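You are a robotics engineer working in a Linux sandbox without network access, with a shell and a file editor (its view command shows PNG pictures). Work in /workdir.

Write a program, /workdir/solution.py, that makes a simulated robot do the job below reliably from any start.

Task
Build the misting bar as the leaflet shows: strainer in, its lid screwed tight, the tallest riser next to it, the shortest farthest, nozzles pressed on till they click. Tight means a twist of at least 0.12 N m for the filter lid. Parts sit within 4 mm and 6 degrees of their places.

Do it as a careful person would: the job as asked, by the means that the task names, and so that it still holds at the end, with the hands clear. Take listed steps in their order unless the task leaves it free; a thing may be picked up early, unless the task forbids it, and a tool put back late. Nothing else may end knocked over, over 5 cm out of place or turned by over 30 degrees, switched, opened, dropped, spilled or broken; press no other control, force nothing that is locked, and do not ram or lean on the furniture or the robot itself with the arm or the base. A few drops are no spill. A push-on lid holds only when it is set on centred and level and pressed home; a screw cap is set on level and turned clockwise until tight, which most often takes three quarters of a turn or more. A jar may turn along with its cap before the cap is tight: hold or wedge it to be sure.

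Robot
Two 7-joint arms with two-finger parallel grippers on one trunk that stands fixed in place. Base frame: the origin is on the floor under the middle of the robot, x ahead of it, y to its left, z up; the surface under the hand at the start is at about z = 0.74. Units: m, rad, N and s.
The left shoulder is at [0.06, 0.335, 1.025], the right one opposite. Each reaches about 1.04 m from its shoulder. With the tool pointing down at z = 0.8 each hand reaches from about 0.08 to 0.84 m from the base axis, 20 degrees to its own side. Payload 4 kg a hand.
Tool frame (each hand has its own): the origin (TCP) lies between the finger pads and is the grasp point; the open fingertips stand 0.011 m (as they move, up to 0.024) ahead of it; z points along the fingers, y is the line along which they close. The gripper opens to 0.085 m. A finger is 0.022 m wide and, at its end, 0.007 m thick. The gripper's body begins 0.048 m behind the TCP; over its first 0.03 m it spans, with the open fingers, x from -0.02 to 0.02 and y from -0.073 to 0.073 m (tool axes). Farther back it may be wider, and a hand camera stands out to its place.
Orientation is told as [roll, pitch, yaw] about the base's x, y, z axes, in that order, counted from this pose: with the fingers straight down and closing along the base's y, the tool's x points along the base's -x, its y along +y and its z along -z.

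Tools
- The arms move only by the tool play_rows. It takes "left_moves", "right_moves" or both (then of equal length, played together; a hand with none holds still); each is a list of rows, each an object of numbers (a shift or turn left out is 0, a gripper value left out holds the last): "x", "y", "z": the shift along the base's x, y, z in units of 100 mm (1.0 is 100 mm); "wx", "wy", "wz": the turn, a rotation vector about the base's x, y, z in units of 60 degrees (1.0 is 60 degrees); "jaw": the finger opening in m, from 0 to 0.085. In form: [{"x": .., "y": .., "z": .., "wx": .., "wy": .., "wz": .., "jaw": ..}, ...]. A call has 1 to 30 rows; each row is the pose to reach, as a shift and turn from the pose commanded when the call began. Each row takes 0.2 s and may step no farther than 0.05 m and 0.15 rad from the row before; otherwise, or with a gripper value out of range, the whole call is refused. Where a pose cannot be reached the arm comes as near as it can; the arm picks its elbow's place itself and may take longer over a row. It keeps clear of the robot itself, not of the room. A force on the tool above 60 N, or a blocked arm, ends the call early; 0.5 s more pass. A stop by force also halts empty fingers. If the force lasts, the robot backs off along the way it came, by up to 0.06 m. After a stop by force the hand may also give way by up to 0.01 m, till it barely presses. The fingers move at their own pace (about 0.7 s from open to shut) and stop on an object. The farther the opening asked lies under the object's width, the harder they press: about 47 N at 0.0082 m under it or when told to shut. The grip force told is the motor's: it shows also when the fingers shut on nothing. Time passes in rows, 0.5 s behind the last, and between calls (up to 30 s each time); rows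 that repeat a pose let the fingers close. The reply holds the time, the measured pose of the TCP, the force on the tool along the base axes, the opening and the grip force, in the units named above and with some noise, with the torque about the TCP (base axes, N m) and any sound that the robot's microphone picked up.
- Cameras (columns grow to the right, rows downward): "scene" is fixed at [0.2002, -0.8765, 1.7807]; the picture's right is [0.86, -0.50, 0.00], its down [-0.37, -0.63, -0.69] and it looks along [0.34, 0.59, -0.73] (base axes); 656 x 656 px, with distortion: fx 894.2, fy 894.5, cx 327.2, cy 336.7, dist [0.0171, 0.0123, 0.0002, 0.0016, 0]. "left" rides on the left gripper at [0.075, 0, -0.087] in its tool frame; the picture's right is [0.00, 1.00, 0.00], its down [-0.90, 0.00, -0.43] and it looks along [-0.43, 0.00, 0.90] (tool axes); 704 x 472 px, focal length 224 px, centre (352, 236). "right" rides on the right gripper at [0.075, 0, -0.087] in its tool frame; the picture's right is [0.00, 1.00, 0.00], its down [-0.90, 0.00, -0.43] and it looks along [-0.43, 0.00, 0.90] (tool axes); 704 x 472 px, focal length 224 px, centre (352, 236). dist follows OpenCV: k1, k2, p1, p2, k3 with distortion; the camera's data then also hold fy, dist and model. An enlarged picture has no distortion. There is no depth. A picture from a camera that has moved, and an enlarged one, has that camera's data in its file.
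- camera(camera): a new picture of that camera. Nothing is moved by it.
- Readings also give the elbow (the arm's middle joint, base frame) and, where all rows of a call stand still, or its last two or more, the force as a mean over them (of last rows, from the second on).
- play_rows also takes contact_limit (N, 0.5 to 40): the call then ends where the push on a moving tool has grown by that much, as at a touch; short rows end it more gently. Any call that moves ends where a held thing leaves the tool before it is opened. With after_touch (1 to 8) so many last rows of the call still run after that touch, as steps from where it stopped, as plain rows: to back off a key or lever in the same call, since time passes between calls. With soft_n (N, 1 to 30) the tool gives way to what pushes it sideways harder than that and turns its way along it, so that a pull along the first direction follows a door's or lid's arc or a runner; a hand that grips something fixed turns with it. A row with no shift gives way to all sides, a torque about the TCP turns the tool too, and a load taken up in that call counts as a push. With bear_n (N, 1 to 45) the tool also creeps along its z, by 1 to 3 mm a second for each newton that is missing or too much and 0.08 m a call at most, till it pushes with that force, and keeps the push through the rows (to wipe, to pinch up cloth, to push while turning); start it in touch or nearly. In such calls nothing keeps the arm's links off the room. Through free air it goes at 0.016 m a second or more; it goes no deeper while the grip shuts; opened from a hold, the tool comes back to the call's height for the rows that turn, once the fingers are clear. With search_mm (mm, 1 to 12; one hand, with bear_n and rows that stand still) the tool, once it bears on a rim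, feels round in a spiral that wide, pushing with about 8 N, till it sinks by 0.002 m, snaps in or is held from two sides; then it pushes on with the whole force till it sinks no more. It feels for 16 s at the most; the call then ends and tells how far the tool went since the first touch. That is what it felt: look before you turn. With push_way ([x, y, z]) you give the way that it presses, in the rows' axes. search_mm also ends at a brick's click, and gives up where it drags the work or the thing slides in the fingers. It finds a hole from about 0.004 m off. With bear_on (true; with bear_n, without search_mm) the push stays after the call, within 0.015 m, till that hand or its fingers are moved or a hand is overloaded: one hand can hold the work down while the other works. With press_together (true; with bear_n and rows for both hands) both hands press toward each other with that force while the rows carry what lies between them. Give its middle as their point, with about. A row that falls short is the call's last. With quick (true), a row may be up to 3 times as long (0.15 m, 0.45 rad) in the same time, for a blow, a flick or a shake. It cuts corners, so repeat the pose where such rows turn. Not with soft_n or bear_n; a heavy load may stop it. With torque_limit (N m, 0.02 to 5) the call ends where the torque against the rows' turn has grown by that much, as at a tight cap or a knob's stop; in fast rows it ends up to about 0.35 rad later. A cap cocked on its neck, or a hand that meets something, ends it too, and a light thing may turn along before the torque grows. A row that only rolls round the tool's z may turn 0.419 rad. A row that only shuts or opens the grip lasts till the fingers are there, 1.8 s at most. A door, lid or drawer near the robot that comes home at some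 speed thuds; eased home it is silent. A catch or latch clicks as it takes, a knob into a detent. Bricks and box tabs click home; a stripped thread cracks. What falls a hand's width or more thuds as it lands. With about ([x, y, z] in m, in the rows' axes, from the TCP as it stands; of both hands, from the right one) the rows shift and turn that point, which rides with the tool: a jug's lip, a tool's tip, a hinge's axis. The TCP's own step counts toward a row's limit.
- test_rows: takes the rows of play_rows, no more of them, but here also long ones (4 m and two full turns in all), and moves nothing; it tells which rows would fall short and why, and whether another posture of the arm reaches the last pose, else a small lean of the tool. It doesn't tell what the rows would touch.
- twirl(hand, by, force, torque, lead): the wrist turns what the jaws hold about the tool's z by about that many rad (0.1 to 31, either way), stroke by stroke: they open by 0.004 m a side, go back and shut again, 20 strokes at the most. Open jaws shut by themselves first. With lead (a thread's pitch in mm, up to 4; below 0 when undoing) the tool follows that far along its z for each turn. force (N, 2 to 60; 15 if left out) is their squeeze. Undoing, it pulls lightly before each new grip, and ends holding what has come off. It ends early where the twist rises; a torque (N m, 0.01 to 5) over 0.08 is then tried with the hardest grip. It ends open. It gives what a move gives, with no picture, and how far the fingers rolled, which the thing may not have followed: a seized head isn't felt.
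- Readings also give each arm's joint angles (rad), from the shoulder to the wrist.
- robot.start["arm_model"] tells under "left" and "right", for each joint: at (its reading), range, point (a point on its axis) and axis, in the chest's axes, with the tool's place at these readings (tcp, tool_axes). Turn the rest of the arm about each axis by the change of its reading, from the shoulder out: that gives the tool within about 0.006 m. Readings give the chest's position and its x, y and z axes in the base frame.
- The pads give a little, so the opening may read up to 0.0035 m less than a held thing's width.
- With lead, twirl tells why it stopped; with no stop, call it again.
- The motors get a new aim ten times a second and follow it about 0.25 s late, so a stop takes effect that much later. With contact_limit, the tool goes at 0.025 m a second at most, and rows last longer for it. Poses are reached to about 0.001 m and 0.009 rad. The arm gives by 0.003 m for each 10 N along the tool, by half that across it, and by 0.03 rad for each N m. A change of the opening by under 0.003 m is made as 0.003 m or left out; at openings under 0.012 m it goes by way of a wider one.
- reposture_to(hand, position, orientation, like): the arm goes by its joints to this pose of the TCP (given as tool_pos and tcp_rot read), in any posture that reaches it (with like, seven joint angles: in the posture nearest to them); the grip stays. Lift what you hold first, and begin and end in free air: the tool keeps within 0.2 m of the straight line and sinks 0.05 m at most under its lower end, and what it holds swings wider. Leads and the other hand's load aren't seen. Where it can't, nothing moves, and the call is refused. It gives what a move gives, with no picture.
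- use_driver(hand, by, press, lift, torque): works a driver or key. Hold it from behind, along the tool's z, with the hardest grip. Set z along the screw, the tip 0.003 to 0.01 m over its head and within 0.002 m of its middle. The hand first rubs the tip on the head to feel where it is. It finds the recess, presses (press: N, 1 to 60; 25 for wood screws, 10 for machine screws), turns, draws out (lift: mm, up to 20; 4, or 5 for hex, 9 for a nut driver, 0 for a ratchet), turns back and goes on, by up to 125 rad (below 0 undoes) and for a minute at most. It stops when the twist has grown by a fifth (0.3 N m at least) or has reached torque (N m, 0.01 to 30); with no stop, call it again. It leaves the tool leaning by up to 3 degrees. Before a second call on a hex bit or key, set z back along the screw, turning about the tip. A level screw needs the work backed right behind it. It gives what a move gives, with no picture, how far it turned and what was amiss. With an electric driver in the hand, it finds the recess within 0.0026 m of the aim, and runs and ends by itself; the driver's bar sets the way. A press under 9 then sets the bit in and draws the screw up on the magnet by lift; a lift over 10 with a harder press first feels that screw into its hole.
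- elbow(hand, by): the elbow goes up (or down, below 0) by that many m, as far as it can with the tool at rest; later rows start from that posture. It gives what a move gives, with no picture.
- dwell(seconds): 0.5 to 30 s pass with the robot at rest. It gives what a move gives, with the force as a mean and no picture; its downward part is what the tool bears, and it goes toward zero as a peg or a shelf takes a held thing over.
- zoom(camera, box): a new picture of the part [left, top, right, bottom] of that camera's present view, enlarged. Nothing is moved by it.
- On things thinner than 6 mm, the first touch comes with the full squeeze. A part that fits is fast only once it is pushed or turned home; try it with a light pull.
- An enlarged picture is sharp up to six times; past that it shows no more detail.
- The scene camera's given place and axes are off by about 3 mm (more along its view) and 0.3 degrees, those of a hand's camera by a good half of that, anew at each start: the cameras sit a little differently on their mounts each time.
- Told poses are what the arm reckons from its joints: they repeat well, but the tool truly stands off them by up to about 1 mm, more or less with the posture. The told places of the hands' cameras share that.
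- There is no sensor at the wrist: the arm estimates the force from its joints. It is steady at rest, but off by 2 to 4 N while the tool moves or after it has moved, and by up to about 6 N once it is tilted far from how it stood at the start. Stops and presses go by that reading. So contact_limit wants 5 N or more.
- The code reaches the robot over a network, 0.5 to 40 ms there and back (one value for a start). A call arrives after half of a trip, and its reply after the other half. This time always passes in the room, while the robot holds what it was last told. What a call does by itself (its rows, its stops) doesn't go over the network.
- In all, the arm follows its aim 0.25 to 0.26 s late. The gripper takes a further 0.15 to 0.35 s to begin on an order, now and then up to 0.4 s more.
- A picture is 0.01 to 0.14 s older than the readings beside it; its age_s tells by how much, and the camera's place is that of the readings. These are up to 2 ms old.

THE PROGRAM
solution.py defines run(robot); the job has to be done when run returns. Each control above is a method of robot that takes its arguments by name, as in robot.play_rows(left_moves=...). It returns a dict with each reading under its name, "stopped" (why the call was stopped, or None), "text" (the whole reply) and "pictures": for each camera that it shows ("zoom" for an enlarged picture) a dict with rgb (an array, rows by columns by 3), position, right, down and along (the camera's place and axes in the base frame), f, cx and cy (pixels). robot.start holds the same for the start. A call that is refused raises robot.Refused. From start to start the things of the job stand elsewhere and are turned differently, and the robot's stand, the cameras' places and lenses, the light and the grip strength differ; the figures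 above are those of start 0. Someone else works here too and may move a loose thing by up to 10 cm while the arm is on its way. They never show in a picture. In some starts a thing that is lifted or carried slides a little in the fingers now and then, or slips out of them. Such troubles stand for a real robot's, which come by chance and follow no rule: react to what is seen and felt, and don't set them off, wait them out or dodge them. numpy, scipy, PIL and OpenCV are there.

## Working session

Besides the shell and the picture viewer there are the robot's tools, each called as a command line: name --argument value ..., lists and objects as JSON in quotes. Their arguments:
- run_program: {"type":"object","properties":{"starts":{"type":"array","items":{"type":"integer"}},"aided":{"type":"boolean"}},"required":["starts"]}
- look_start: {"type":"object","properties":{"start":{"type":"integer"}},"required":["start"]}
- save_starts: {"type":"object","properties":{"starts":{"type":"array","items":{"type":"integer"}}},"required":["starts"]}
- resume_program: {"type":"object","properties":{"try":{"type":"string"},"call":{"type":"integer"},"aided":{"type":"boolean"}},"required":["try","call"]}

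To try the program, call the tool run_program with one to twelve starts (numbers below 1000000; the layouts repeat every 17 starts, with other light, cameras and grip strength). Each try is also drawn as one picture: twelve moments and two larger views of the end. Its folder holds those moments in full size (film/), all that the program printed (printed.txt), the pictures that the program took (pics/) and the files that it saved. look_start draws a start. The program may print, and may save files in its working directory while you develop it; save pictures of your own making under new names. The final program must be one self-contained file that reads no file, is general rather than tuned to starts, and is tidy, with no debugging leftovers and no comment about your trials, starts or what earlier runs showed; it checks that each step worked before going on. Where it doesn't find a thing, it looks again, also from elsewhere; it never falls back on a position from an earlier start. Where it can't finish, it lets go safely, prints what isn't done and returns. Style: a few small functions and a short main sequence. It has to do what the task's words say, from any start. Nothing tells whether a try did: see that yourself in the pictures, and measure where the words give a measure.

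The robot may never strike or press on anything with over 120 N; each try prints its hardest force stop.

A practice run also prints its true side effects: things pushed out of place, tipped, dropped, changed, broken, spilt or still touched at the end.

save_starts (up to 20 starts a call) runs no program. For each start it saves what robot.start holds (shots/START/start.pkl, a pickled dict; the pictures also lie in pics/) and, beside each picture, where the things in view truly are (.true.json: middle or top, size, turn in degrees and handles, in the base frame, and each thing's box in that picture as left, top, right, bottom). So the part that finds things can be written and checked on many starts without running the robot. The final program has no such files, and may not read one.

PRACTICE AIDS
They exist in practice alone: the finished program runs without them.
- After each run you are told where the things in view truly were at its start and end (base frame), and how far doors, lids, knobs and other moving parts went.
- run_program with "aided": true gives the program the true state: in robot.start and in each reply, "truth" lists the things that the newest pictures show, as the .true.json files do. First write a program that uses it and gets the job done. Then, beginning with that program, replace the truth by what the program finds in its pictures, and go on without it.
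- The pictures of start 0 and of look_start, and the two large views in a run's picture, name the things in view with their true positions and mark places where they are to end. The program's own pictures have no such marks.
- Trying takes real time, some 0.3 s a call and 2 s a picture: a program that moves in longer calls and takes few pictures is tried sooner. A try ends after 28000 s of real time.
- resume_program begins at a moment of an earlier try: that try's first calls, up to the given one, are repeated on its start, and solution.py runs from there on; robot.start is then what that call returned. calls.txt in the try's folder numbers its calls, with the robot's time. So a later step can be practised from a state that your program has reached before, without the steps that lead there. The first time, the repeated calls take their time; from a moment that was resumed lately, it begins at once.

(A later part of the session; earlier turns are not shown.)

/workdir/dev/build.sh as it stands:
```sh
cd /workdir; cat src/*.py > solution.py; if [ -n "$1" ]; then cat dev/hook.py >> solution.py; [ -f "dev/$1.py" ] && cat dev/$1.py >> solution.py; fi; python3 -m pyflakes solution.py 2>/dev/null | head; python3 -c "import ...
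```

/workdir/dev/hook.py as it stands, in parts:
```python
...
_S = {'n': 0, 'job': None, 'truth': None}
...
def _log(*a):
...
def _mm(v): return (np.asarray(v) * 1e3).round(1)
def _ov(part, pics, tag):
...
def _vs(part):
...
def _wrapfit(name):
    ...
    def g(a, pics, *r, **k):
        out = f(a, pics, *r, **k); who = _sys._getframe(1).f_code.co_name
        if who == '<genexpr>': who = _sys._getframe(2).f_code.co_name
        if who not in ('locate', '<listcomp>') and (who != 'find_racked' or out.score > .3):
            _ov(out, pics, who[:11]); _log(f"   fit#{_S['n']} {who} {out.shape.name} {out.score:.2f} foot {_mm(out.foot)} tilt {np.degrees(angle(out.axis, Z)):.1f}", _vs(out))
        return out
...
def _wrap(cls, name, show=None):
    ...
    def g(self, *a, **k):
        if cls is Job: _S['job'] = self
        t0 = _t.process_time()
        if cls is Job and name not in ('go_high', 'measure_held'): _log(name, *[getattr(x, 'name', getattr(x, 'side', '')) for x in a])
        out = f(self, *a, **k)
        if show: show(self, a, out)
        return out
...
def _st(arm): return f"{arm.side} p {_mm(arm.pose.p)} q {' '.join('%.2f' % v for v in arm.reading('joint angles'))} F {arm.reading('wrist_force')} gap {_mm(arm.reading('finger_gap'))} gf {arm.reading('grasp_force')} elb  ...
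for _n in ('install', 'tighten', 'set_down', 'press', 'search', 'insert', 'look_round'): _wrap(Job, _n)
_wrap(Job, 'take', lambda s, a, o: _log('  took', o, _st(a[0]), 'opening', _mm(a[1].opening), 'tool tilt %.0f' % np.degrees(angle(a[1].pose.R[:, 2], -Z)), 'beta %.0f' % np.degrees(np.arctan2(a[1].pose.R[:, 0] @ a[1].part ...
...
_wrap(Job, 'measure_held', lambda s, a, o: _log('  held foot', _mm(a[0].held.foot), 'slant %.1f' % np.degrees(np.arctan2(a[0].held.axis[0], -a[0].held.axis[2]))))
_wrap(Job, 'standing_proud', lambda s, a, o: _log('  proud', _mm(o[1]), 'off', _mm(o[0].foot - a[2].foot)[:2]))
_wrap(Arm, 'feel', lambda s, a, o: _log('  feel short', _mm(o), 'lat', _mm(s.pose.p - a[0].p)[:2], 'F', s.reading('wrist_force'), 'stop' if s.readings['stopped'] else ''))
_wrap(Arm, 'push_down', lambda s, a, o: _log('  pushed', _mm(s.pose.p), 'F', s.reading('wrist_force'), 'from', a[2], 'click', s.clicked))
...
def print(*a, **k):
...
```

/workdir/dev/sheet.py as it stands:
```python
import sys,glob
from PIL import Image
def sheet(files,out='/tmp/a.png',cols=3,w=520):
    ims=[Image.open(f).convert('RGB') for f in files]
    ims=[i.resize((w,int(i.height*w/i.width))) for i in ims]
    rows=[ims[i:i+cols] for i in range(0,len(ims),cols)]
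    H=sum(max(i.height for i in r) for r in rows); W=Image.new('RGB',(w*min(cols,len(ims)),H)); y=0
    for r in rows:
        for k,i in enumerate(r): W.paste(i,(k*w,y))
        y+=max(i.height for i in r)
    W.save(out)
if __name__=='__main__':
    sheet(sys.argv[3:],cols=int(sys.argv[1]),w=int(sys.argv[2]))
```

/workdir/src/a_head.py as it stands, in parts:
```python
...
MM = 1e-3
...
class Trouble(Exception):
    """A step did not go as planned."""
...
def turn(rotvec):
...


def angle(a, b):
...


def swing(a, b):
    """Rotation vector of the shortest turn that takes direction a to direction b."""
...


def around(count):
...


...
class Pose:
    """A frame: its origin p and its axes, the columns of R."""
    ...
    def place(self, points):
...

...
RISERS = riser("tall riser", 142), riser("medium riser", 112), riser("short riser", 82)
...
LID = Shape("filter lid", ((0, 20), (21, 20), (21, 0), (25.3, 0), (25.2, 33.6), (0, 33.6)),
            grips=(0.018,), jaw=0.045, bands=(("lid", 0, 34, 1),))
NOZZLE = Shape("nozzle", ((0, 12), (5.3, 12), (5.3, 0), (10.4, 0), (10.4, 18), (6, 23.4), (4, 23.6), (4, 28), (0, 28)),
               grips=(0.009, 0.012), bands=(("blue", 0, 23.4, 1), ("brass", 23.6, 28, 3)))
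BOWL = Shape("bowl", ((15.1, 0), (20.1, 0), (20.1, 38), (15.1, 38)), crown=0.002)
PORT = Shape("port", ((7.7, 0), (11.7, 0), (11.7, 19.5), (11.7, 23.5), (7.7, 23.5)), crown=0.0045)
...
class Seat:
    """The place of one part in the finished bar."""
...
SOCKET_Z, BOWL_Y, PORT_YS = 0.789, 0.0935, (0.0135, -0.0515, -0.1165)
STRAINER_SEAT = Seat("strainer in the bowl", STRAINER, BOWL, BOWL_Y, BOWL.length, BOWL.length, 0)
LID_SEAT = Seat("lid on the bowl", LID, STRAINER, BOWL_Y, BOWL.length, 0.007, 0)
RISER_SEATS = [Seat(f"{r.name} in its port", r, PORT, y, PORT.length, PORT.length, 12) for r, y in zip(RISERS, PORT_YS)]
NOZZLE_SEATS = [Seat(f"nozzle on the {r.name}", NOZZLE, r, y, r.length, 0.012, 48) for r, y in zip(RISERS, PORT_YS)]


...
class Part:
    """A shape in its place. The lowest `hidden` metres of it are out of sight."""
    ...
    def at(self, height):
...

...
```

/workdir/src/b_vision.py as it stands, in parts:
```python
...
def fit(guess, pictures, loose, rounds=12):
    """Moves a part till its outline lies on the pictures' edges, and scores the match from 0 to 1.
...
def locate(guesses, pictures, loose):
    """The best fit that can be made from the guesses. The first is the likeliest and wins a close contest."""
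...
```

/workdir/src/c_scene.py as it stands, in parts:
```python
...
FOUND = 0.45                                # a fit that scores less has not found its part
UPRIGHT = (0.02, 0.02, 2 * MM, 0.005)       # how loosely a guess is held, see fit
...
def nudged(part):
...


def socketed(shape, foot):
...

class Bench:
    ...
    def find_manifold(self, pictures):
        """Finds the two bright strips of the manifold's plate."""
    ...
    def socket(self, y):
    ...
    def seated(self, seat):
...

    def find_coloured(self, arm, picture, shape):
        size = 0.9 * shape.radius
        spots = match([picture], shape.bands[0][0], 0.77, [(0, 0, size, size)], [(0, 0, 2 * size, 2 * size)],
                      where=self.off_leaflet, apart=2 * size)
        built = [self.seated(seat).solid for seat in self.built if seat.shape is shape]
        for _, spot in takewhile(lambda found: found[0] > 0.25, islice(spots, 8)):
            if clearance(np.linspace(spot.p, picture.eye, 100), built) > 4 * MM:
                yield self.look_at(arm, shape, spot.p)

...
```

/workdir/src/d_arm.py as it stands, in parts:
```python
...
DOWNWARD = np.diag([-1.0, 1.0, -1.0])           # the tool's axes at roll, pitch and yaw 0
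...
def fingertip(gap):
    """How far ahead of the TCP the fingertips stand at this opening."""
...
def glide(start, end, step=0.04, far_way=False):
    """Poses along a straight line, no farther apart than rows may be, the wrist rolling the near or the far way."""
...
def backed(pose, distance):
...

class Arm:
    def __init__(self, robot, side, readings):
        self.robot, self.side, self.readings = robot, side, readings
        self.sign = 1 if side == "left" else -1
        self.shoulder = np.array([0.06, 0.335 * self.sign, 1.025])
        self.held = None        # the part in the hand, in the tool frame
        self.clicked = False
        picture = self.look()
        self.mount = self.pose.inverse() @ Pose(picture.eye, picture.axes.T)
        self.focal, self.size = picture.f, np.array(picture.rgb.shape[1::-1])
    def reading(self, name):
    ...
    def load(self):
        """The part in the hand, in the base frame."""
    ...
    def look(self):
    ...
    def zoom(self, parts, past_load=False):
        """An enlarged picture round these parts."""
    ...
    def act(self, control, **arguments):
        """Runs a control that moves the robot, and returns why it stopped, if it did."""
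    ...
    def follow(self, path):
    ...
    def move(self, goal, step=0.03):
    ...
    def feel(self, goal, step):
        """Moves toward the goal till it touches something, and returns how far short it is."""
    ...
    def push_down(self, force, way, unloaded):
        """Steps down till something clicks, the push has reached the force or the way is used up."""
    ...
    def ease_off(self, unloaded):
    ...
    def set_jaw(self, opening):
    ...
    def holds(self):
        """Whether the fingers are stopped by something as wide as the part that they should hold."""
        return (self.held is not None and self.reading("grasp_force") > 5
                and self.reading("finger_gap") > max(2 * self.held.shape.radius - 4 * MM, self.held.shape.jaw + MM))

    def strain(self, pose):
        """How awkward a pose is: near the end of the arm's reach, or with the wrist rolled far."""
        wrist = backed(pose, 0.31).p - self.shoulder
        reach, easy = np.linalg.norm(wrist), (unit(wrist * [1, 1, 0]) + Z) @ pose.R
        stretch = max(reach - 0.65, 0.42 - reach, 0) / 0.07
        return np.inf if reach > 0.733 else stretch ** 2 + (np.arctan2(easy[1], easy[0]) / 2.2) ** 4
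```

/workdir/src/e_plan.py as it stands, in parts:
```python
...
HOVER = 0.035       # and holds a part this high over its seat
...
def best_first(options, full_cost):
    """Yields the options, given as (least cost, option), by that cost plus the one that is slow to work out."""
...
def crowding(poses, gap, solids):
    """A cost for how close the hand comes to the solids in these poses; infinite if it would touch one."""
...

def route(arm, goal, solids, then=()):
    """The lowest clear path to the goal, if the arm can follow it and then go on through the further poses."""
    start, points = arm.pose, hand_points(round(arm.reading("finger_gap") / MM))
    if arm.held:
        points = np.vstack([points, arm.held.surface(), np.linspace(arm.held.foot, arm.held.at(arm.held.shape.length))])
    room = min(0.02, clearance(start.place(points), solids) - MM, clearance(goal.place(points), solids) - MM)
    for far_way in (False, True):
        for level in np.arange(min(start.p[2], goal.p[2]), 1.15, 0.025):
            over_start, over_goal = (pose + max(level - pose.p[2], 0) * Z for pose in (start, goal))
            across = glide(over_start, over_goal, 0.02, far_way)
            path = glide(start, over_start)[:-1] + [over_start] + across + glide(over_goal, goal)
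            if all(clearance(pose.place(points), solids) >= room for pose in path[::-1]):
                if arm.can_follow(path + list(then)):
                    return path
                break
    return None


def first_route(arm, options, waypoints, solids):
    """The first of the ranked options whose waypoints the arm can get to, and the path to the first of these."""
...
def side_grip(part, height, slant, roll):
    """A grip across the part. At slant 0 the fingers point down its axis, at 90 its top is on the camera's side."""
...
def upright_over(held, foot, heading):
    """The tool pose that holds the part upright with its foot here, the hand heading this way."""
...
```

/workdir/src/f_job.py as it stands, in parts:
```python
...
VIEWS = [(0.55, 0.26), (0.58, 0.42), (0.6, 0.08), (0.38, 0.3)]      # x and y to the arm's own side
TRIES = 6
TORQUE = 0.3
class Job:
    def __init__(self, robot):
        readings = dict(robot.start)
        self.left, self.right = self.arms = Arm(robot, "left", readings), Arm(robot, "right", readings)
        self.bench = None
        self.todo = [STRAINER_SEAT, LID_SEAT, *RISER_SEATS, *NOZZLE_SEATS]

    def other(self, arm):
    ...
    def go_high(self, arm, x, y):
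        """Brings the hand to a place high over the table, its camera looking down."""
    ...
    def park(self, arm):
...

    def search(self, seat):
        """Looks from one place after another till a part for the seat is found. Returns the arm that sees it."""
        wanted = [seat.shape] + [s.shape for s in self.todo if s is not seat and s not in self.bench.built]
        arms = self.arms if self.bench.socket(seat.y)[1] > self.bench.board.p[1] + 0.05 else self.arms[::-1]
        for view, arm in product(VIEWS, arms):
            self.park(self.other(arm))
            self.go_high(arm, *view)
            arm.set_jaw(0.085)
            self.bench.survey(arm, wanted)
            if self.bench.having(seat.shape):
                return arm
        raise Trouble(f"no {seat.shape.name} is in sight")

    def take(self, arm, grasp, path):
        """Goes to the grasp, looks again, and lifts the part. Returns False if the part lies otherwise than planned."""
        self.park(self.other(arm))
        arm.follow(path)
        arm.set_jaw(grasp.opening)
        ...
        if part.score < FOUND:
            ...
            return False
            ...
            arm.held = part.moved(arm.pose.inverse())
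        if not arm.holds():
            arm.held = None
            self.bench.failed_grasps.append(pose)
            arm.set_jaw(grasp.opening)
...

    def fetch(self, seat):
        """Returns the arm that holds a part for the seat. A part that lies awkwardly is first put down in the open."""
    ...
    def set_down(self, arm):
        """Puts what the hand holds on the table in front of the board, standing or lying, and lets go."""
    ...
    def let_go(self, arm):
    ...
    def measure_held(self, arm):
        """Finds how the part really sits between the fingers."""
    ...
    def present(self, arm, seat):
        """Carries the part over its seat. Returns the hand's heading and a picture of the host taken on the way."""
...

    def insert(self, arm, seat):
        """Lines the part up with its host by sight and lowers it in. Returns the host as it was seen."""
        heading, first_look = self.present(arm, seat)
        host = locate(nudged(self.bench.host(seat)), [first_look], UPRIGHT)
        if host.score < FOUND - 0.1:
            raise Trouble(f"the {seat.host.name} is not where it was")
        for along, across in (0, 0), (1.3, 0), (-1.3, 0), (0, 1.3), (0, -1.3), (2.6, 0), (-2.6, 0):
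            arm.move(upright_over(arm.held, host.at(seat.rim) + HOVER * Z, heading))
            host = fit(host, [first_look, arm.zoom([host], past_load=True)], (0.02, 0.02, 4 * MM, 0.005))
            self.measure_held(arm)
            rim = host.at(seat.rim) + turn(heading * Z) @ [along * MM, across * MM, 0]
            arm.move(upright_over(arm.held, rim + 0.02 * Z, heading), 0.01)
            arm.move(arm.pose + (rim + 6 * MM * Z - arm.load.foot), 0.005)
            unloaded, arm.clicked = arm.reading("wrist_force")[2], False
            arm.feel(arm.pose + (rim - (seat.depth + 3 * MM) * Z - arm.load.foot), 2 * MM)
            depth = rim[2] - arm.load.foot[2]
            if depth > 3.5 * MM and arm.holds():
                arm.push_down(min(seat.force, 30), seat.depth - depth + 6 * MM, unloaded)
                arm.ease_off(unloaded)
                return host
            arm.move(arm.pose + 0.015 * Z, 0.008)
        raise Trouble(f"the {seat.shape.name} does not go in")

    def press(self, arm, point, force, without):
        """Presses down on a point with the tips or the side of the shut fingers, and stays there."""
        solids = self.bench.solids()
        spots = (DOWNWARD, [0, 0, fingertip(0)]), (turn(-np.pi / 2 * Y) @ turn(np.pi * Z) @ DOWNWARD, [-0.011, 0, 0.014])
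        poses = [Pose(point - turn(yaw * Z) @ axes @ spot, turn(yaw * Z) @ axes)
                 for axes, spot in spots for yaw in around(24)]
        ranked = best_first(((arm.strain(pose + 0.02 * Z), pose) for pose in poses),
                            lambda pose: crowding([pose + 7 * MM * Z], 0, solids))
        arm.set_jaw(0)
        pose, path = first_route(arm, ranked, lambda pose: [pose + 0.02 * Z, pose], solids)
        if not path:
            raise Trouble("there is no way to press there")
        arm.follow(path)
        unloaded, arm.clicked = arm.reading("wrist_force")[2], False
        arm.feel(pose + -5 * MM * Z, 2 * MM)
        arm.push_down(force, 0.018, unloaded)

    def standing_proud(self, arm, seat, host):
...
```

```bash
cd /workdir/runs/016_start0; ls | head -50; cut -c1-230 log.txt | head -70
```

```text
calls.txt
f001_find_racked.jpg
f002_look_at.jpg
f003_look_at.jpg
f004_look_at.jpg
f005_look_at.jpg
f006_measure_hel.jpg
f007_insert.jpg
f008_insert.jpg
f009_measure_hel.jpg
f010_standing_pr.jpg
f011_find_racked.jpg
f012_look_at.jpg
f013_find_racked.jpg
f014_find_racked.jpg
f015_find_racked.jpg
f016_find_racked.jpg
f017_find_racked.jpg
f018_find_racked.jpg
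f019_find_racked.jpg
f020_look_at.jpg
f021_look_at.jpg
f022_look_at.jpg
f023_look_at.jpg
f024_look_at.jpg
f025_look_at.jpg
f026_find_racked.jpg
f027_find_racked.jpg
f028_find_racked.jpg
f029_look_at.jpg
f030_look_at.jpg
f031_look_at.jpg
f032_find_racked.jpg
f033_find_racked.jpg
f034_find_racked.jpg
f035_look_at.jpg
f036_look_at.jpg
f037_look_at.jpg
f038_look_at.jpg
f039_find_racked.jpg
f040_find_racked.jpg
f041_find_racked.jpg
f042_look_at.jpg
f043_look_at.jpg
f044_look_at.jpg
f045_look_at.jpg
f046_find_racked.jpg
f047_find_racked.jpg
f048_look_at.jpg
f049_look_at.jpg
[   0.0] look_round
[   8.1]   act reposture_to None left p [ 549.8  259.6 1050.3] q 0.38 0.27 0.28 1.57 -0.05 1.05 -0.10 F [0.3 1.4 0.8] gap 85.3 gf 0.0 elb [ 168.  293. 1430.]  
[  16.3]   act reposture_to None right p [ 550.4 -259.8 1050. ] q 0.35 0.27 0.24 1.56 -0.03 1.06 -0.11 F [-0.2 -1.4  0.6] gap 85.3 gf 0.0 elb [ 170. -296. 1430.]  
[  16.3] install strainer in the bowl
[  16.3] search strainer in the bowl
[  23.1]    fit#1 find_racked short riser 0.44 foot [ 571.5 -256.1  756.2] tilt 0.0 err [ 1.5 10.9  0.2] tilt 0
[  23.1]    fit#2 look_at strainer 0.76 foot [569.8 233.3 758.4] tilt 0.1 err [ 1.8 -0.8  6.4] tilt 0
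[  23.1]    fit#3 look_at filter lid 0.67 foot [749.5 208.8 753.6] tilt 1.0 err [ 1.7 -2.   1.4] tilt 0
[  23.1]    fit#4 look_at nozzle 0.42 foot [ 649.7 -324.3  773.9] tilt 136.1 err [  3.9 -15.    1.8] tilt 90
[  23.1] take left  
[  30.4]    fit#5 look_at strainer 0.69 foot [569.8 232.5 756.1] tilt 0.3 err [ 1.7 -1.5  4.1] tilt 0
[  34.6]   feel short 0.7 lat [0.4 0.6] F [-0.1  1.   1.6] 
[  37.2]   took True left p [565.5 233.8 850.6] q 0.30 0.58 0.17 1.79 -0.18 0.58 0.17 F [-0.1  1.1 -0.5] gap 29.3 gf 17.9 elb [ 282.  267. 1377.] opening 44.6 tool tilt 12 beta 12
[  37.2] insert left strainer in the bowl
[  37.2] present left strainer in the bowl
[  40.0]    fit#6 measure_held strainer 0.85 foot [562.8  75.9 865.8] tilt 1.5 err [ 1.5 -1.6  2.8] tilt 1
[  40.0]   held foot [-9.1  0.6 60.5] slant 11.9
[  40.0]   presented heading 330 left p [559.9  78.  926.8] q 0.52 0.55 0.10 1.53 -0.09 0.85 0.13 F [0.2 1.5 2. ] gap 29.3 gf 17.5 elb [ 255.  225. 1383.]
[  40.0]    fit#7 insert bowl 0.84 foot [630.7  41.3 790.6] tilt 0.0 
[  41.5]    fit#8 insert bowl 0.83 foot [630.7  41.3 790.7] tilt 0.0 
[  41.5]    fit#9 measure_held strainer 0.79 foot [631.3  40.8 863.2] tilt 1.4 err [ 0.9 -1.8  3.2] tilt 1
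[  41.5]   held foot [-8.9  0.7 60.8] slant 11.8
[  49.0]   feel short 4.2 lat [0.2 0.5] F [-1.8  1.6  6.9] 
[  49.0]   pushed [628.   44.4 853.2] F [-1.8  1.6  6.9] from 0.9 click False
[  52.8] standing_proud left strainer in the bowl 
[  52.8]    fit#10 standing_proud strainer 0.46 foot [630.6  42.3 797. ] tilt 1.4 err [ 1. -2.  8.] tilt 0
[  52.8]   proud 6.3 off [-0.2  1.1]
[  52.8] press left   
[  57.3]   act play_rows stopped in row 13 (left hand): the arm was blocked; the commanded pose is now the measured one left p [622.7  50.9 884.2] q -0.65 1.47 -1.24 1.96 0.17 -0.27 1.27 F [1.9 2.6 0.5] gap 0.0 gf 37.7 elb [ 387. 
[  57.3] >> Trouble: the left arm stopped: stopped in row 13 (left hand): the arm was blocked; the commanded pose is now the measured one
[  57.3] install strainer in the bowl
[  57.3] search strainer in the bowl
[  62.7]    fit#11 find_racked short riser 0.54 foot [ 571.1 -255.4  755.9] tilt 0.0 err [ 1.1 11.6 -0.1] tilt 0
[  62.7]    fit#12 look_at filter lid 0.71 foot [748.4 209.7 755.2] tilt 0.7 err [ 0.6 -1.3  3. ] tilt 0
[  72.3]    fit#13 find_racked tall riser 0.40 foot [ 576.5 -263.8  754.4] tilt 0.3 err [-53.3   2.9  -1.6] tilt 0
[  72.3]    fit#14 find_racked medium riser 0.41 foot [ 573.7 -266.9  756.4] tilt 0.1 err [-116.3    0.     0.4] tilt 0
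[  72.3]    fit#15 find_racked short riser 0.82 foot [ 571.3 -267.1  756.5] tilt 0.1 err [ 1.3 -0.1  0.5] tilt 0
[  72.3]    fit#16 find_racked tall riser 0.81 foot [ 631.  -267.1  756.5] tilt 0.0 err [ 1.  -0.1  0.5] tilt 0
[  72.3]    fit#17 find_racked medium riser 0.41 foot [ 633.5 -268.6  757. ] tilt 0.2 err [-56.4  -1.5   1. ] tilt 0
[  72.3]    fit#18 find_racked short riser 0.38 foot [ 631.  -267.2  756.3] tilt 0.0 err [61.  -0.2  0.3] tilt 0
[  72.3]    fit#19 find_racked medium riser 0.79 foot [ 690.6 -267.3  757. ] tilt 0.0 err [ 0.6 -0.2  1. ] tilt 0
[  72.3]    fit#20 look_at filter lid 0.66 foot [750.6 209.5 751.3] tilt 0.9 err [ 2.4 -1.7 -0.9] tilt 0
[  72.3]    fit#21 look_at filter lid 0.62 foot [749.9 207.4 752.9] tilt 0.7 err [ 1.7 -3.7  0.7] tilt 0
[  72.3]    fit#22 look_at nozzle 0.64 foot [ 700.2 -406.8  749.9] tilt 95.0 err [ 1.4 -1.  -1.3] tilt 90
[  72.3]    fit#23 look_at nozzle 0.64 foot [ 646.1 -306.3  758.3] tilt 89.8 err [ 1.5 -1.1 -3.7] tilt 90
[  72.3]    fit#24 look_at nozzle 0.66 foot [ 568.4 -354.3  763.5] tilt 94.0 err [ 1.1 -0.8  0.5] tilt 90
[  82.8]    fit#25 look_at filter lid 0.73 foot [749.4 209.3 753.5] tilt 0.3 err [ 1.4 -1.8  1.3] tilt 0
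[  91.9]    fit#26 find_racked short riser 0.78 foot [ 572.6 -267.6  756.2] tilt 0.1 err [ 2.5 -0.6  0.2] tilt 0
[  91.9]    fit#27 find_racked tall riser 0.76 foot [ 632.2 -267.9  756.7] tilt 0.1 err [ 2.2 -1.   0.7] tilt 0
[  91.9]    fit#28 find_racked medium riser 0.75 foot [ 692.  -268.1  756.7] tilt 0.1 err [ 1.9 -1.1  0.7] tilt 0
[  91.9]    fit#29 look_at nozzle 0.64 foot [ 701.1 -406.6  750.7] tilt 96.3 err [ 2.3 -0.4 -0.8] tilt 90
[  91.9]    fit#30 look_at nozzle 0.72 foot [ 646.9 -304.6  757.6] tilt 91.7 err [ 2.3  0.7 -4.8] tilt 90
[  91.9]    fit#31 look_at nozzle 0.79 foot [ 568.7 -353.8  759.3] tilt 90.4 err [ 1.5 -0.2 -2.8] tilt 90
[ 104.0]    fit#32 find_racked short riser 0.79 foot [ 571.3 -267.5  758.4] tilt 0.0 err [ 1.3 -0.4  2.4] tilt 0
[ 104.0]    fit#33 find_racked tall riser 0.80 foot [ 631.2 -268.2  757.8] tilt 0.1 err [ 1.2 -1.2  1.8] tilt 0
[ 104.0]    fit#34 find_racked medium riser 0.77 foot [ 690.9 -267.1  759. ] tilt 0.1 err [ 1. -0.  3.] tilt 0
[ 104.0]    fit#35 look_at filter lid 0.60 foot [751.  210.2 752.9] tilt 1.1 err [ 2.7 -0.7  0.7] tilt 0
[ 104.0]    fit#36 look_at nozzle 0.50 foot [ 647.9 -307.8  776.2] tilt 134.9 err [1.6 1.3 4.3] tilt 90
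[ 104.0]    fit#37 look_at nozzle 0.43 foot [ 564.6 -334.7  772.6] tilt 116.9 err [ 4.7 -6.1  4.3] tilt 90
[ 104.0]    fit#38 look_at nozzle 0.63 foot [ 699.8 -406.7  752.6] tilt 92.3 err [ 1.  -1.2  2. ] tilt 90
[ 119.1]    fit#39 find_racked short riser 0.78 foot [ 571.5 -266.3  756.5] tilt 0.1 err [1.4 0.8 0.5] tilt 0
[ 119.1]    fit#40 find_racked tall riser 0.81 foot [ 631.3 -266.   756.9] tilt 0.1 err [1.2 1.1 0.9] tilt 0
[ 119.1]    fit#41 find_racked medium riser 0.76 foot [ 691.  -266.1  757.3] tilt 0.1 err [0.9 0.9 1.3] tilt 0
[ 119.1]    fit#42 look_at filter lid 0.68 foot [750.5 210.5 751.4] tilt 0.6 err [ 2.3 -0.7 -0.8] tilt 0
[ 119.1]    fit#43 look_at nozzle 0.82 foot [ 699.8 -409.3  746.5] tilt 90.6 err [ 0.9 -3.3 -3.6] tilt 90
[ 119.1]    fit#44 look_at nozzle 0.77 foot [ 645.6 -306.5  760.2] tilt 90.4 err [ 1.  -1.3 -1.9] tilt 90
[ 119.1]    fit#45 look_at nozzle 0.74 foot [ 567.  -357.3  757. ] tilt 90.4 err [-0.2 -3.7 -5.1] tilt 90
[ 137.6]    fit#46 find_racked short riser 0.78 foot [ 571.3 -267.8  756.4] tilt 0.0 err [ 1.3 -0.8  0.4] tilt 0
[ 137.6]    fit#47 find_racked tall riser 0.62 foot [ 631.  -267.9  756.4] tilt 0.0 err [ 1.  -0.8  0.4] tilt 0
[ 137.6]    fit#48 look_at nozzle 0.69 foot [ 700.4 -407.9  749. ] tilt 87.0 err [ 1.5 -1.4 -0.2] tilt 90
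```

View /workdir/runs/016_start0/film.png

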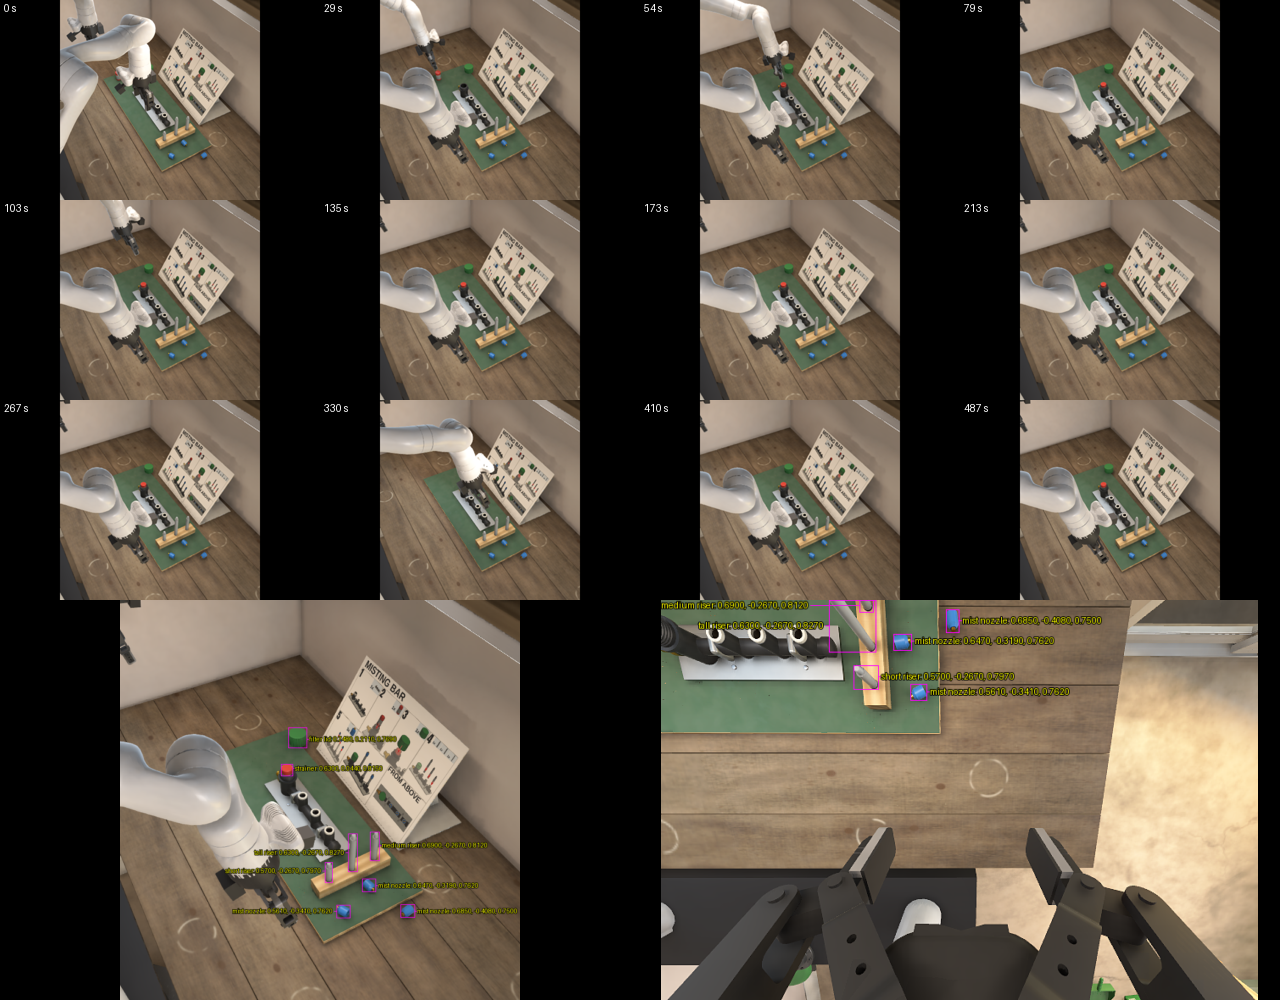

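```bash
cd /workdir/runs/016_start0; grep -n "blocked" log.txt; python3 ../../dev/sheet.py 4 300 f005* f006* f007* f009* f010* f004* f036* f021*; ls film; sed -n 1,60p calls.txt | cut -c1-150 | tail -25
```

```text
29:[  57.3]   act play_rows stopped in row 13 (left hand): the arm was blocked; the commanded pose is now the measured one left p [622.7  50.9 884.2] q -0.65 1.47 -1.24 1.96 0.17 -0.27 1.27 F [1.9 2.6 0.5] gap 0.0 gf 37.7 elb [ 387.  591. 1073.]  
30:[  57.3] >> Trouble: the left arm stopped: stopped in row 13 (left hand): the arm was blocked; the commanded pose is now the measured one
00_0s.png
01_29s.png
02_54s.png
03_79s.png
04_103s.png
05_135s.png
06_173s.png
07_213s.png
08_267s.png
09_330s.png
10_410s.png
11_487s.png
36 49.8 s play_rows
37 51.3 s play_rows
38 52.8 s play_rows
39 52.8 s zoom
40 54.2 s play_rows
41 54.2 s test_rows
42 57.3 s play_rows
43 57.3 s test_rows
44 61.2 s play_rows
45 62.7 s play_rows
46 62.7 s camera
47 63.4 s zoom
48 63.7 s zoom
49 64.0 s zoom
50 64.5 s zoom
51 64.9 s test_rows
52 68.2 s play_rows
53 68.3 s test_rows
54 71.6 s play_rows
55 72.3 s play_rows
56 72.3 s camera
57 73.0 s zoom
58 73.3 s zoom
59 73.6 s zoom
60 74.2 s zoom
```

View /tmp/a.png

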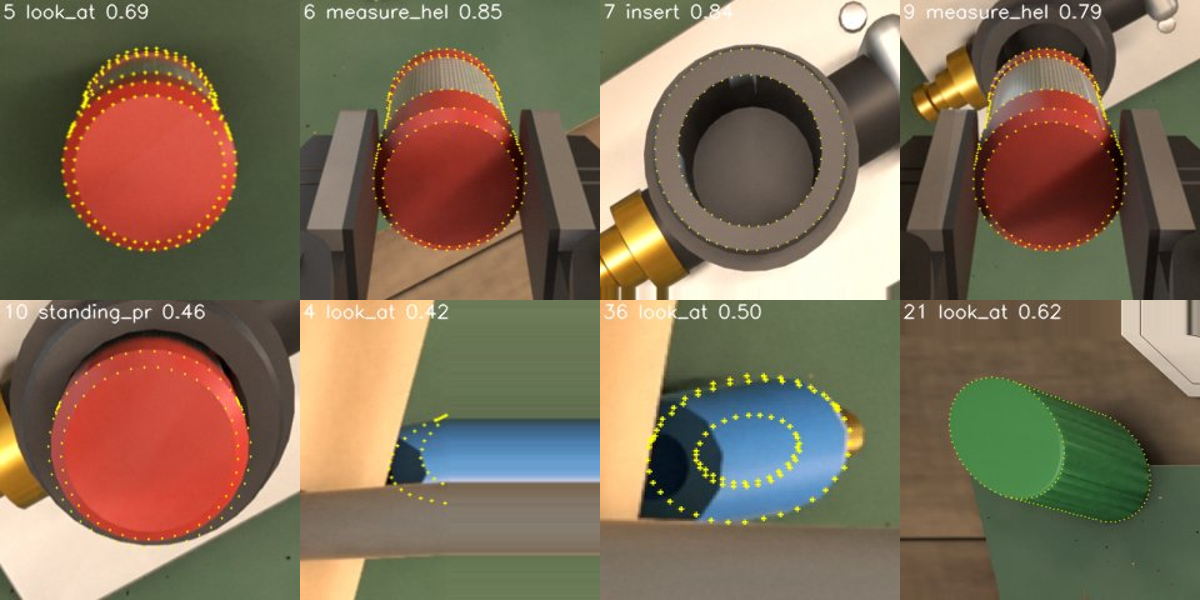

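```bash
cd /workdir
grep -h -i -A1 "twist\|rolled" runs/00[56]_start13/printed.txt | cut -c1-420 | tail -8; grep -n "twirl" dev/e*.py | cut -c1-220
```

```text
twirl left t 171.3 p [0.6751, 0.0921, 0.8583] r [-0.005, 0.007, 0.578] F [0.3, -1.1, -0.9] T [0.06, 0.18, 0.29] gap 0.0745 gf 0.1 stop None {'fingers rolled': 3.002, 'strokes': 3}
   TRUE filter lid [([0.676, 0.092, 0.831], 145.0, 0, [0.814, 0.848])]
--
twirl left t 198.4 p [0.6751, 0.0921, 0.8574] r [0.009, 0.011, 0.71] F [0.5, 1.1, -0.2] T [-0.17, 0.18, 0.19] gap 0.0745 gf 0.0 stop None {'fingers rolled': 3.002, 'strokes': 3}
   TRUE filter lid [([0.676, 0.092, 0.83], -27.0, 0, [0.813, 0.847])]
--
twirl left t 224.4 p [0.676, 0.0925, 0.857] r [0.017, -0.003, 1.899] F [-0.9, -1.5, -0.2] T [0.1, -0.02, 0.22] gap 0.0749 gf 0.0 stop the twist at the wrist rose to the torque asked for {'fingers rolled': 1.484, 'strokes': 3}
   TRUE filter lid [([0.676, 0.092, 0.829], -132.0, 0, [0.812, 0.846])]
dev/e3.py:29:        r=L.upd(robot.twirl(hand='left',by=3.0,force=25,torque=0.2,lead=3)); L.say('twirl'); print(r['text'][-400:]); show(robot,'filter lid'); show(robot,'mist manifold')
dev/e4.py:8:        r=L.upd(robot.twirl(hand='left',by=3.0,force=25,torque=tq,lead=3)); L.say('twirl'); show(robot,'filter lid'); show(robot,'mist manifold')
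```

```bash
cd /workdir; python3 - <<'E'
import re
def sub(f,a,b):
    s=open(f).read(); assert s.count(a)==1,(f,a,s.count(a)); open(f,'w').write(s.replace(a,b))
sub('src/a_head.py','''NOZZLE_SEATS = [Seat(f"nozzle on the {r.name}", NOZZLE, r, y, r.length, 0.012, 48) for r, y in zip(RISERS, PORT_YS)]
''','''NOZZLE_SEATS = [Seat(f"nozzle on the {r.name}", NOZZLE, r, y, r.length, 0.012, 28) for r, y in zip(RISERS, PORT_YS)]
SEATS = [STRAINER_SEAT, LID_SEAT, *RISER_SEATS, *NOZZLE_SEATS]
''')
sub('src/d_arm.py','''class Arm:
''','''def leans(pose):
    return pose.R[2, 2] > -0.8


class Arm:
''')
sub('src/d_arm.py','''        """Whether the fingers are stopped by something as wide as the part that they should hold."""
        return (self.held is not None and self.reading("grasp_force") > 5
                and self.reading("finger_gap") > max(2 * self.held.shape.radius - 4 * MM, self.held.shape.jaw + MM))
''','''        """Whether the part that was taken is still between the fingers."""
        return bool(self.held and self.reading("grasp_force") > 5
                    and self.reading("finger_gap") > max(self.held.shape.jaw + MM, 4 * MM))
''')
sub('src/d_arm.py','''        """How awkward a pose is: near the end of the arm's reach, or with the wrist rolled far."""
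''','''        """How awkward a pose is: near the end of the arm's reach, or with the wrist rolled far.

        A hand that leans swings its elbow out, and on the left there is a wall.
        """
''')
sub('src/d_arm.py','''        stretch = max(reach - 0.65, 0.42 - reach, 0) / 0.07
        return np.inf if reach > 0.733 else stretch ** 2 + (np.arctan2(easy[1], easy[0]) / 2.2) ** 4
''','''        if reach > 0.733 or (self.side == "left" and leans(pose) and wrist[1] > -0.15):
            return np.inf
        return (max(reach - 0.65, 0.42 - reach, 0) / 0.07) ** 2 + (np.arctan2(easy[1], easy[0]) / 2.2) ** 4
''')
sub('src/e_plan.py','''def route(arm, goal, solids, then=()):''','''def crossing(start, end, far_way):
    """A level path. A hand that leans at one end only does so in place, and travels upright."""
    if leans(start) == leans(end):
        return glide(start, end, 0.02, far_way)
    place = start if leans(start) else end
    via = Pose(place.p, turn(swing(place.R[:, 2], -Z)) @ place.R)
    return glide(start, via, 0.02, far_way and leans(end)) + glide(via, end, 0.02, far_way and leans(start))


def route(arm, goal, solids, then=()):''')
sub('src/e_plan.py','''            across = glide(over_start, over_goal, 0.02, far_way)
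            path = glide(start, over_start)[:-1] + [over_start] + across + glide(over_goal, goal)
''','''            path = glide(start, over_start) + crossing(over_start, over_goal, far_way) + glide(over_goal, goal)
''')
sub('src/c_scene.py','''    def find_coloured(self''','''    def sits(self, arm, seat, host):
        """Whether the part is to be seen in its seat on this host."""
        home = replace(self.seated(seat), foot=host.at(seat.rim - self.built[seat]))
        if seat.host in (BOWL, PORT):
            home = socketed(seat.shape, home.foot)
        picture = arm.zoom([home])
        part = max((fit(guess, [picture], (0.02, 0.02, 2 * MM, 0.03)) for guess in nudged(home)), key=lambda p: p.score)
        return part.score > FOUND and np.linalg.norm(part.middle - home.middle) < 9 * MM

    def find_coloured(self''')
s=open('src/f_job.py').read()
i=s.index('    def insert(self, arm, seat):')
s=s[:i]+'''    def insert(self, arm, seat):
        """Lines the part up with its host by sight and lowers it in. Returns the host as it was seen."""
        heading, first_look = self.present(arm, seat)
        host = locate(nudged(self.bench.host(seat)), [first_look], UPRIGHT)
        if host.score < FOUND - 0.1:
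            raise Trouble(f"the {seat.host.name} is not where it was")
        for along, across in (0, 0), (1.3, 0), (-1.3, 0), (0, 1.3), (0, -1.3), (2.6, 0), (-2.6, 0):
            arm.move(upright_over(arm.held, host.at(seat.rim) + HOVER * Z, heading))
            host = fit(host, [first_look, arm.zoom([host], past_load=True)], (0.02, 0.02, 4 * MM, 0.005))
            self.measure_held(arm)
            rim = host.at(seat.rim) + turn(heading * Z) @ [along * MM, across * MM, 0]
            arm.move(upright_over(arm.held, rim + 0.02 * Z, heading), 0.01)
            arm.move(arm.pose + (rim + 6 * MM * Z - arm.load.foot), 0.005)
            unloaded, arm.clicked = arm.reading("wrist_force")[2], False
            arm.feel(arm.pose + (rim - (seat.depth + 3 * MM) * Z - arm.load.foot), 2 * MM)
            if rim[2] - arm.load.foot[2] > 3.5 * MM:
                arm.push_down(seat.force, arm.load.foot[2] - rim[2] + seat.depth + 6 * MM, unloaded)
                arm.ease_off(unloaded)
                if rim[2] - arm.load.foot[2] > seat.depth - 4 * MM or seat.shape is NOZZLE:
                    return host
            arm.move(arm.pose + (rim[2] + 0.015 - arm.load.foot[2]) * Z, 0.008)
        raise Trouble(f"the {seat.shape.name} does not go in")

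    def install(self, seat):
        arm = self.fetch(seat)
        host = self.insert(arm, seat)
        self.let_go(arm)
        self.bench.built[seat] = seat.depth
        if not self.bench.sits(arm, seat, host) and not self.confirm(seat):
            raise Trouble(f"the {seat.shape.name} has not stayed in its seat")
        if seat.shape is not LID and (seat.shape is not NOZZLE or arm.clicked):
            self.done.add(seat)

    def press(self, point, force, arms):
        """One of the arms presses down on a point with the tips or the side of its shut fingers, and stays there."""
        solids = self.bench.solids()
        spots = (DOWNWARD, [0, 0, fingertip(0)]), (turn(-np.pi / 2 * Y) @ turn(np.pi * Z) @ DOWNWARD, [-0.011, 0, 0.014])
        poses = [Pose(point - turn(yaw * Z) @ axes @ spot, turn(yaw * Z) @ axes)
                 for axes, spot in spots for yaw in around(24)]
        for arm in arms:
            ranked = best_first(((arm.strain(pose + 0.02 * Z) + angle(pose.R[:, 2], arm.pose.R[:, 2]), pose)
                                 for pose in poses), lambda pose: crowding([pose + 7 * MM * Z], 0, solids))
            pose, path = first_route(arm, ranked, lambda pose: [pose + 0.02 * Z, pose], solids)
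            if path:
                self.park(self.other(arm))
                arm.follow(path)
                arm.set_jaw(0)
                unloaded, arm.clicked = arm.reading("wrist_force")[2], False
                arm.feel(pose + -6 * MM * Z, 2 * MM)
                arm.push_down(force, 0.02, unloaded)
                return arm
        raise Trouble("no hand can press there")

    def click_on(self, seat):
        tip = self.bench.seated(seat).at(NOZZLE.length + 3 * MM)
        arm = self.press(tip, 50, sorted(self.arms, key=lambda a: np.linalg.norm(a.pose.p - tip)))
        arm.move(arm.pose + 0.025 * Z, 0.008)
        if not arm.clicked:
            self.confirm(seat)
            raise Trouble(f"the {seat.name} has not clicked")

    def tighten(self):
        """The right hand holds the manifold down while the left one screws the lid on."""
        bench, arm = self.bench, self.left
        self.press(bench.socket(PORT_YS[-1]) + PORT.length * Z, 15, [self.right])
        lid = bench.seated(LID_SEAT)
        arm.set_jaw(0.07)
        poses = [side_grip(lid, LID.grips[0], 0, roll) for roll in around(24)]
        pose, path = first_route(arm, best_first(((arm.strain(pose), pose) for pose in poses), lambda pose: 0),
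                                 lambda pose: [backed(pose, 0.045), pose], bench.solids())
        if not path:
            raise Trouble("there is no way to the lid")
        arm.follow(path)
        before = locate([lid], [arm.zoom([lid])], (0.02, 0.02, 4 * MM, 0.03))
        if before.score < FOUND:
            self.confirm(LID_SEAT)
            raise Trouble("the lid is not where it was")
        pose += (before.middle - lid.middle) * [1, 1, 0]
        arm.move(backed(pose, 0.04))
        if arm.feel(pose, 4 * MM) > 3 * MM:
            raise Trouble("the fingers do not get round the lid")
        for _ in range(3):
            if stopped := arm.act("twirl", hand=arm.side, by=25, force=25, torque=TORQUE, lead=3):
                break
        bench.built[LID_SEAT] += pose.p[2] - arm.pose.p[2]
        arm.move(arm.pose + 0.045 * Z)
        self.right.move(self.right.pose + 0.03 * Z)
        if "torque asked for" not in str(stopped) or bench.built[LID_SEAT] < LID_SEAT.depth + 4 * MM:
            raise Trouble(f"the lid is not tight: {stopped}")

    def complete(self, seat):
        if seat not in self.bench.built:
            self.install(seat)
        if seat not in self.done:
            self.tighten() if seat is LID_SEAT else self.click_on(seat)
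            self.done.add(seat)

    def confirm(self, seat):
        """Looks from above whether a seat is filled, and strikes it off the built ones if it is not."""
        for arm in self.watchers(seat):
            self.view_from(arm, *VIEWS[0])
            self.bench.find_manifold([arm.look()])
            if self.bench.sits(arm, seat, self.bench.host(seat)):
                return True
        del self.bench.built[seat]
        self.done.discard(seat)
        return False

    def inspect(self):
        for seat in reversed(SEATS):
            if seat in self.bench.built and not any(other.host is seat.shape for other in self.bench.built):
                self.confirm(seat)

    def recover(self):
        for arm in self.arms:
            if arm.holds():
                self.set_down(arm)
            arm.held = None

    def attempt(self, step, *arguments):
        for _ in range(TRIES):
            try:
                self.recover()
                return step(*arguments)
            except Trouble as trouble:
                print(f"Trying again: {trouble}")
        raise Trouble(f"{TRIES} tries have failed")

    def clear_hands(self):
        for arm in self.arms:
            self.park(arm)


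def run(robot):
    job = Job(robot)
    try:
        job.attempt(job.look_round)
        for _ in range(2):
            for seat in SEATS:
                job.attempt(job.complete, seat)
            job.attempt(job.inspect)
            if len(job.done) == len(SEATS):
                break
    except Trouble as trouble:
        print(f"Giving up: {trouble}")
    try:
        job.attempt(job.clear_hands)
    except Trouble:
        print("The hands could not be cleared")
    missing = [seat.name for seat in SEATS if seat not in job.done]
    print("Not done: " + ", ".join(missing) if missing else "The misting bar is built.")
'''
open('src/f_job.py','w').write(s)
sub('src/f_job.py','''        self.todo = [STRAINER_SEAT, LID_SEAT, *RISER_SEATS, *NOZZLE_SEATS]
''','''        self.done = set()       # the seats whose parts are in and fast
''')
sub('src/f_job.py','''    def search(self, seat):
        """Looks from one place after another till a part for the seat is found. Returns the arm that sees it."""
        wanted = [seat.shape] + [s.shape for s in self.todo if s is not seat and s not in self.bench.built]
        arms = self.arms if self.bench.socket(seat.y)[1] > self.bench.board.p[1] + 0.05 else self.arms[::-1]
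        for view, arm in product(VIEWS, arms):
            self.park(self.other(arm))
            self.go_high(arm, *view)
            arm.set_jaw(0.085)
''','''    def view_from(self, arm, x, y):
        self.park(self.other(arm))
        self.go_high(arm, x, y)
        if arm.reading("finger_gap") < 0.08:
            arm.set_jaw(0.085)

    def watchers(self, seat):
        """Both arms, the one on the seat's side first."""
        return self.arms if self.bench.socket(seat.y)[1] > self.bench.board.p[1] + 0.05 else self.arms[::-1]

    def search(self, seat):
        """Looks from one place after another till a part for the seat is found. Returns the arm that sees it."""
        wanted = [seat.shape] + [s.shape for s in SEATS if s is not seat and s not in self.bench.built]
        for view, arm in product(VIEWS, self.watchers(seat)):
            self.view_from(arm, *view)
''')
sub('src/f_job.py','''        if not arm.holds():
            arm.held = None
            self.bench.failed_grasps''','''        if not arm.holds() or arm.reading("finger_gap") < 2 * part.shape.radius - 4 * MM:
            arm.held = None
            self.bench.failed_grasps''')
sub('dev/hook.py',"""_wrap(Job, 'standing_proud', lambda s, a, o: _log('  proud', _mm(o[1]), 'off', _mm(o[0].foot - a[2].foot)[:2]))
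""","""_wrap(Bench, 'sits', lambda s, a, o: (_log('  sits', a[1].name, o, '%.2f' % _S['best'][0].score, _mm(_S['best'][0].foot), _vs(_S['best'][0])), _ov(*_S['best'], 'sits'), _S.pop('best')))
def _followed(s, a, o):
    e = s.reading('elbow')
    if abs(e[1]) > .5 or e[2] < 1.2: _log('  elbow', _st(s))
_wrap(Arm, 'act', _followed)
""")
sub('dev/hook.py',"""        if who not in ('locate', '<listcomp>')""","""        if who == 'max' or who == 'sits':
            if out.score > _S.get('best', (Part(0, 0, 0, score=-1),))[0].score: _S['best'] = out, pics
        elif who not in ('locate', '<listcomp>')""")
sub('dev/hook.py',"(who != 'find_racked' or out.score > .3)","(who != 'find_racked' or out.score > .5)")
sub('dev/hook.py',"for _n in ('install', 'tighten', 'set_down', 'press', 'search', 'insert', 'look_round')","for _n in ('install', 'tighten', 'set_down', 'press', 'search', 'confirm', 'look_round')")
sub('dev/hook.py',"if cls is Job and name not in ('go_high', 'measure_held')","if cls is Job and name not in ('go_high', 'measure_held', 'take', 'present')")
E
sh dev/build.sh dbg
```

```text
1281 solution.py
```

run_program --starts '[0]' --aided true

```text
start 0: the program ran to its end; ended at 389 s after 271 calls; force stops 0; side effects: none; picture: runs/017_start0/film.png
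truly, at the start (base frame, m): strainer middle [0.568, 0.234, 0.778], turned -95.0 degrees; tall riser middle [0.63, -0.267, 0.827], turned -90.0 degrees; medium riser middle [0.69, -0.267, 0.812], turned -90.0 degrees; short riser middle [0.57, -0.267, 0.797], turned -90.0 degrees; filter lid middle [0.748, 0.211, 0.769], turned -97.0 degrees; mist nozzle middle [0.559, -0.342, 0.762], turned 116.0 degrees; mist nozzle middle [0.645, -0.319, 0.762], turned -79.0 degrees; mist nozzle middle [0.685, -0.408, 0.75], turned -82.0 degrees; mist manifold middle [0.63, -0.05, 0.789], turned -90.0 degrees; green potting board middle [0.62, -0.052, 0.76], turned -90.0 degrees
truly, at the end (base frame, m): strainer middle [0.631, 0.045, 0.815], turned -114.0 degrees; tall riser middle [0.631, -0.267, 0.827], turned -90.0 degrees; medium riser middle [0.691, -0.267, 0.812], turned -90.0 degrees; short riser middle [0.571, -0.267, 0.797], turned -90.0 degrees; filter lid middle [0.631, 0.044, 0.829], turned -116.0 degrees; mist nozzle middle [0.562, -0.341, 0.762], turned 26.0 degrees; mist nozzle middle [0.648, -0.319, 0.762], turned 10.0 degrees; mist nozzle middle [0.685, -0.408, 0.75], turned -82.0 degrees
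Trying again: the filter lid could not be taken
Trying again: the filter lid could not be taken
Trying again: the filter lid could not be taken
Trying again: the filter lid could not be taken
Trying again: the filter lid could not be taken
Trying again: the right arm fell short
Giving up: 6 tries have failed
Not done: lid on the bowl, tall riser in its port, medium riser in its port, short riser in its port, nozzle on the tall riser, nozzle on the medium riser, nozzle on the short riser
```

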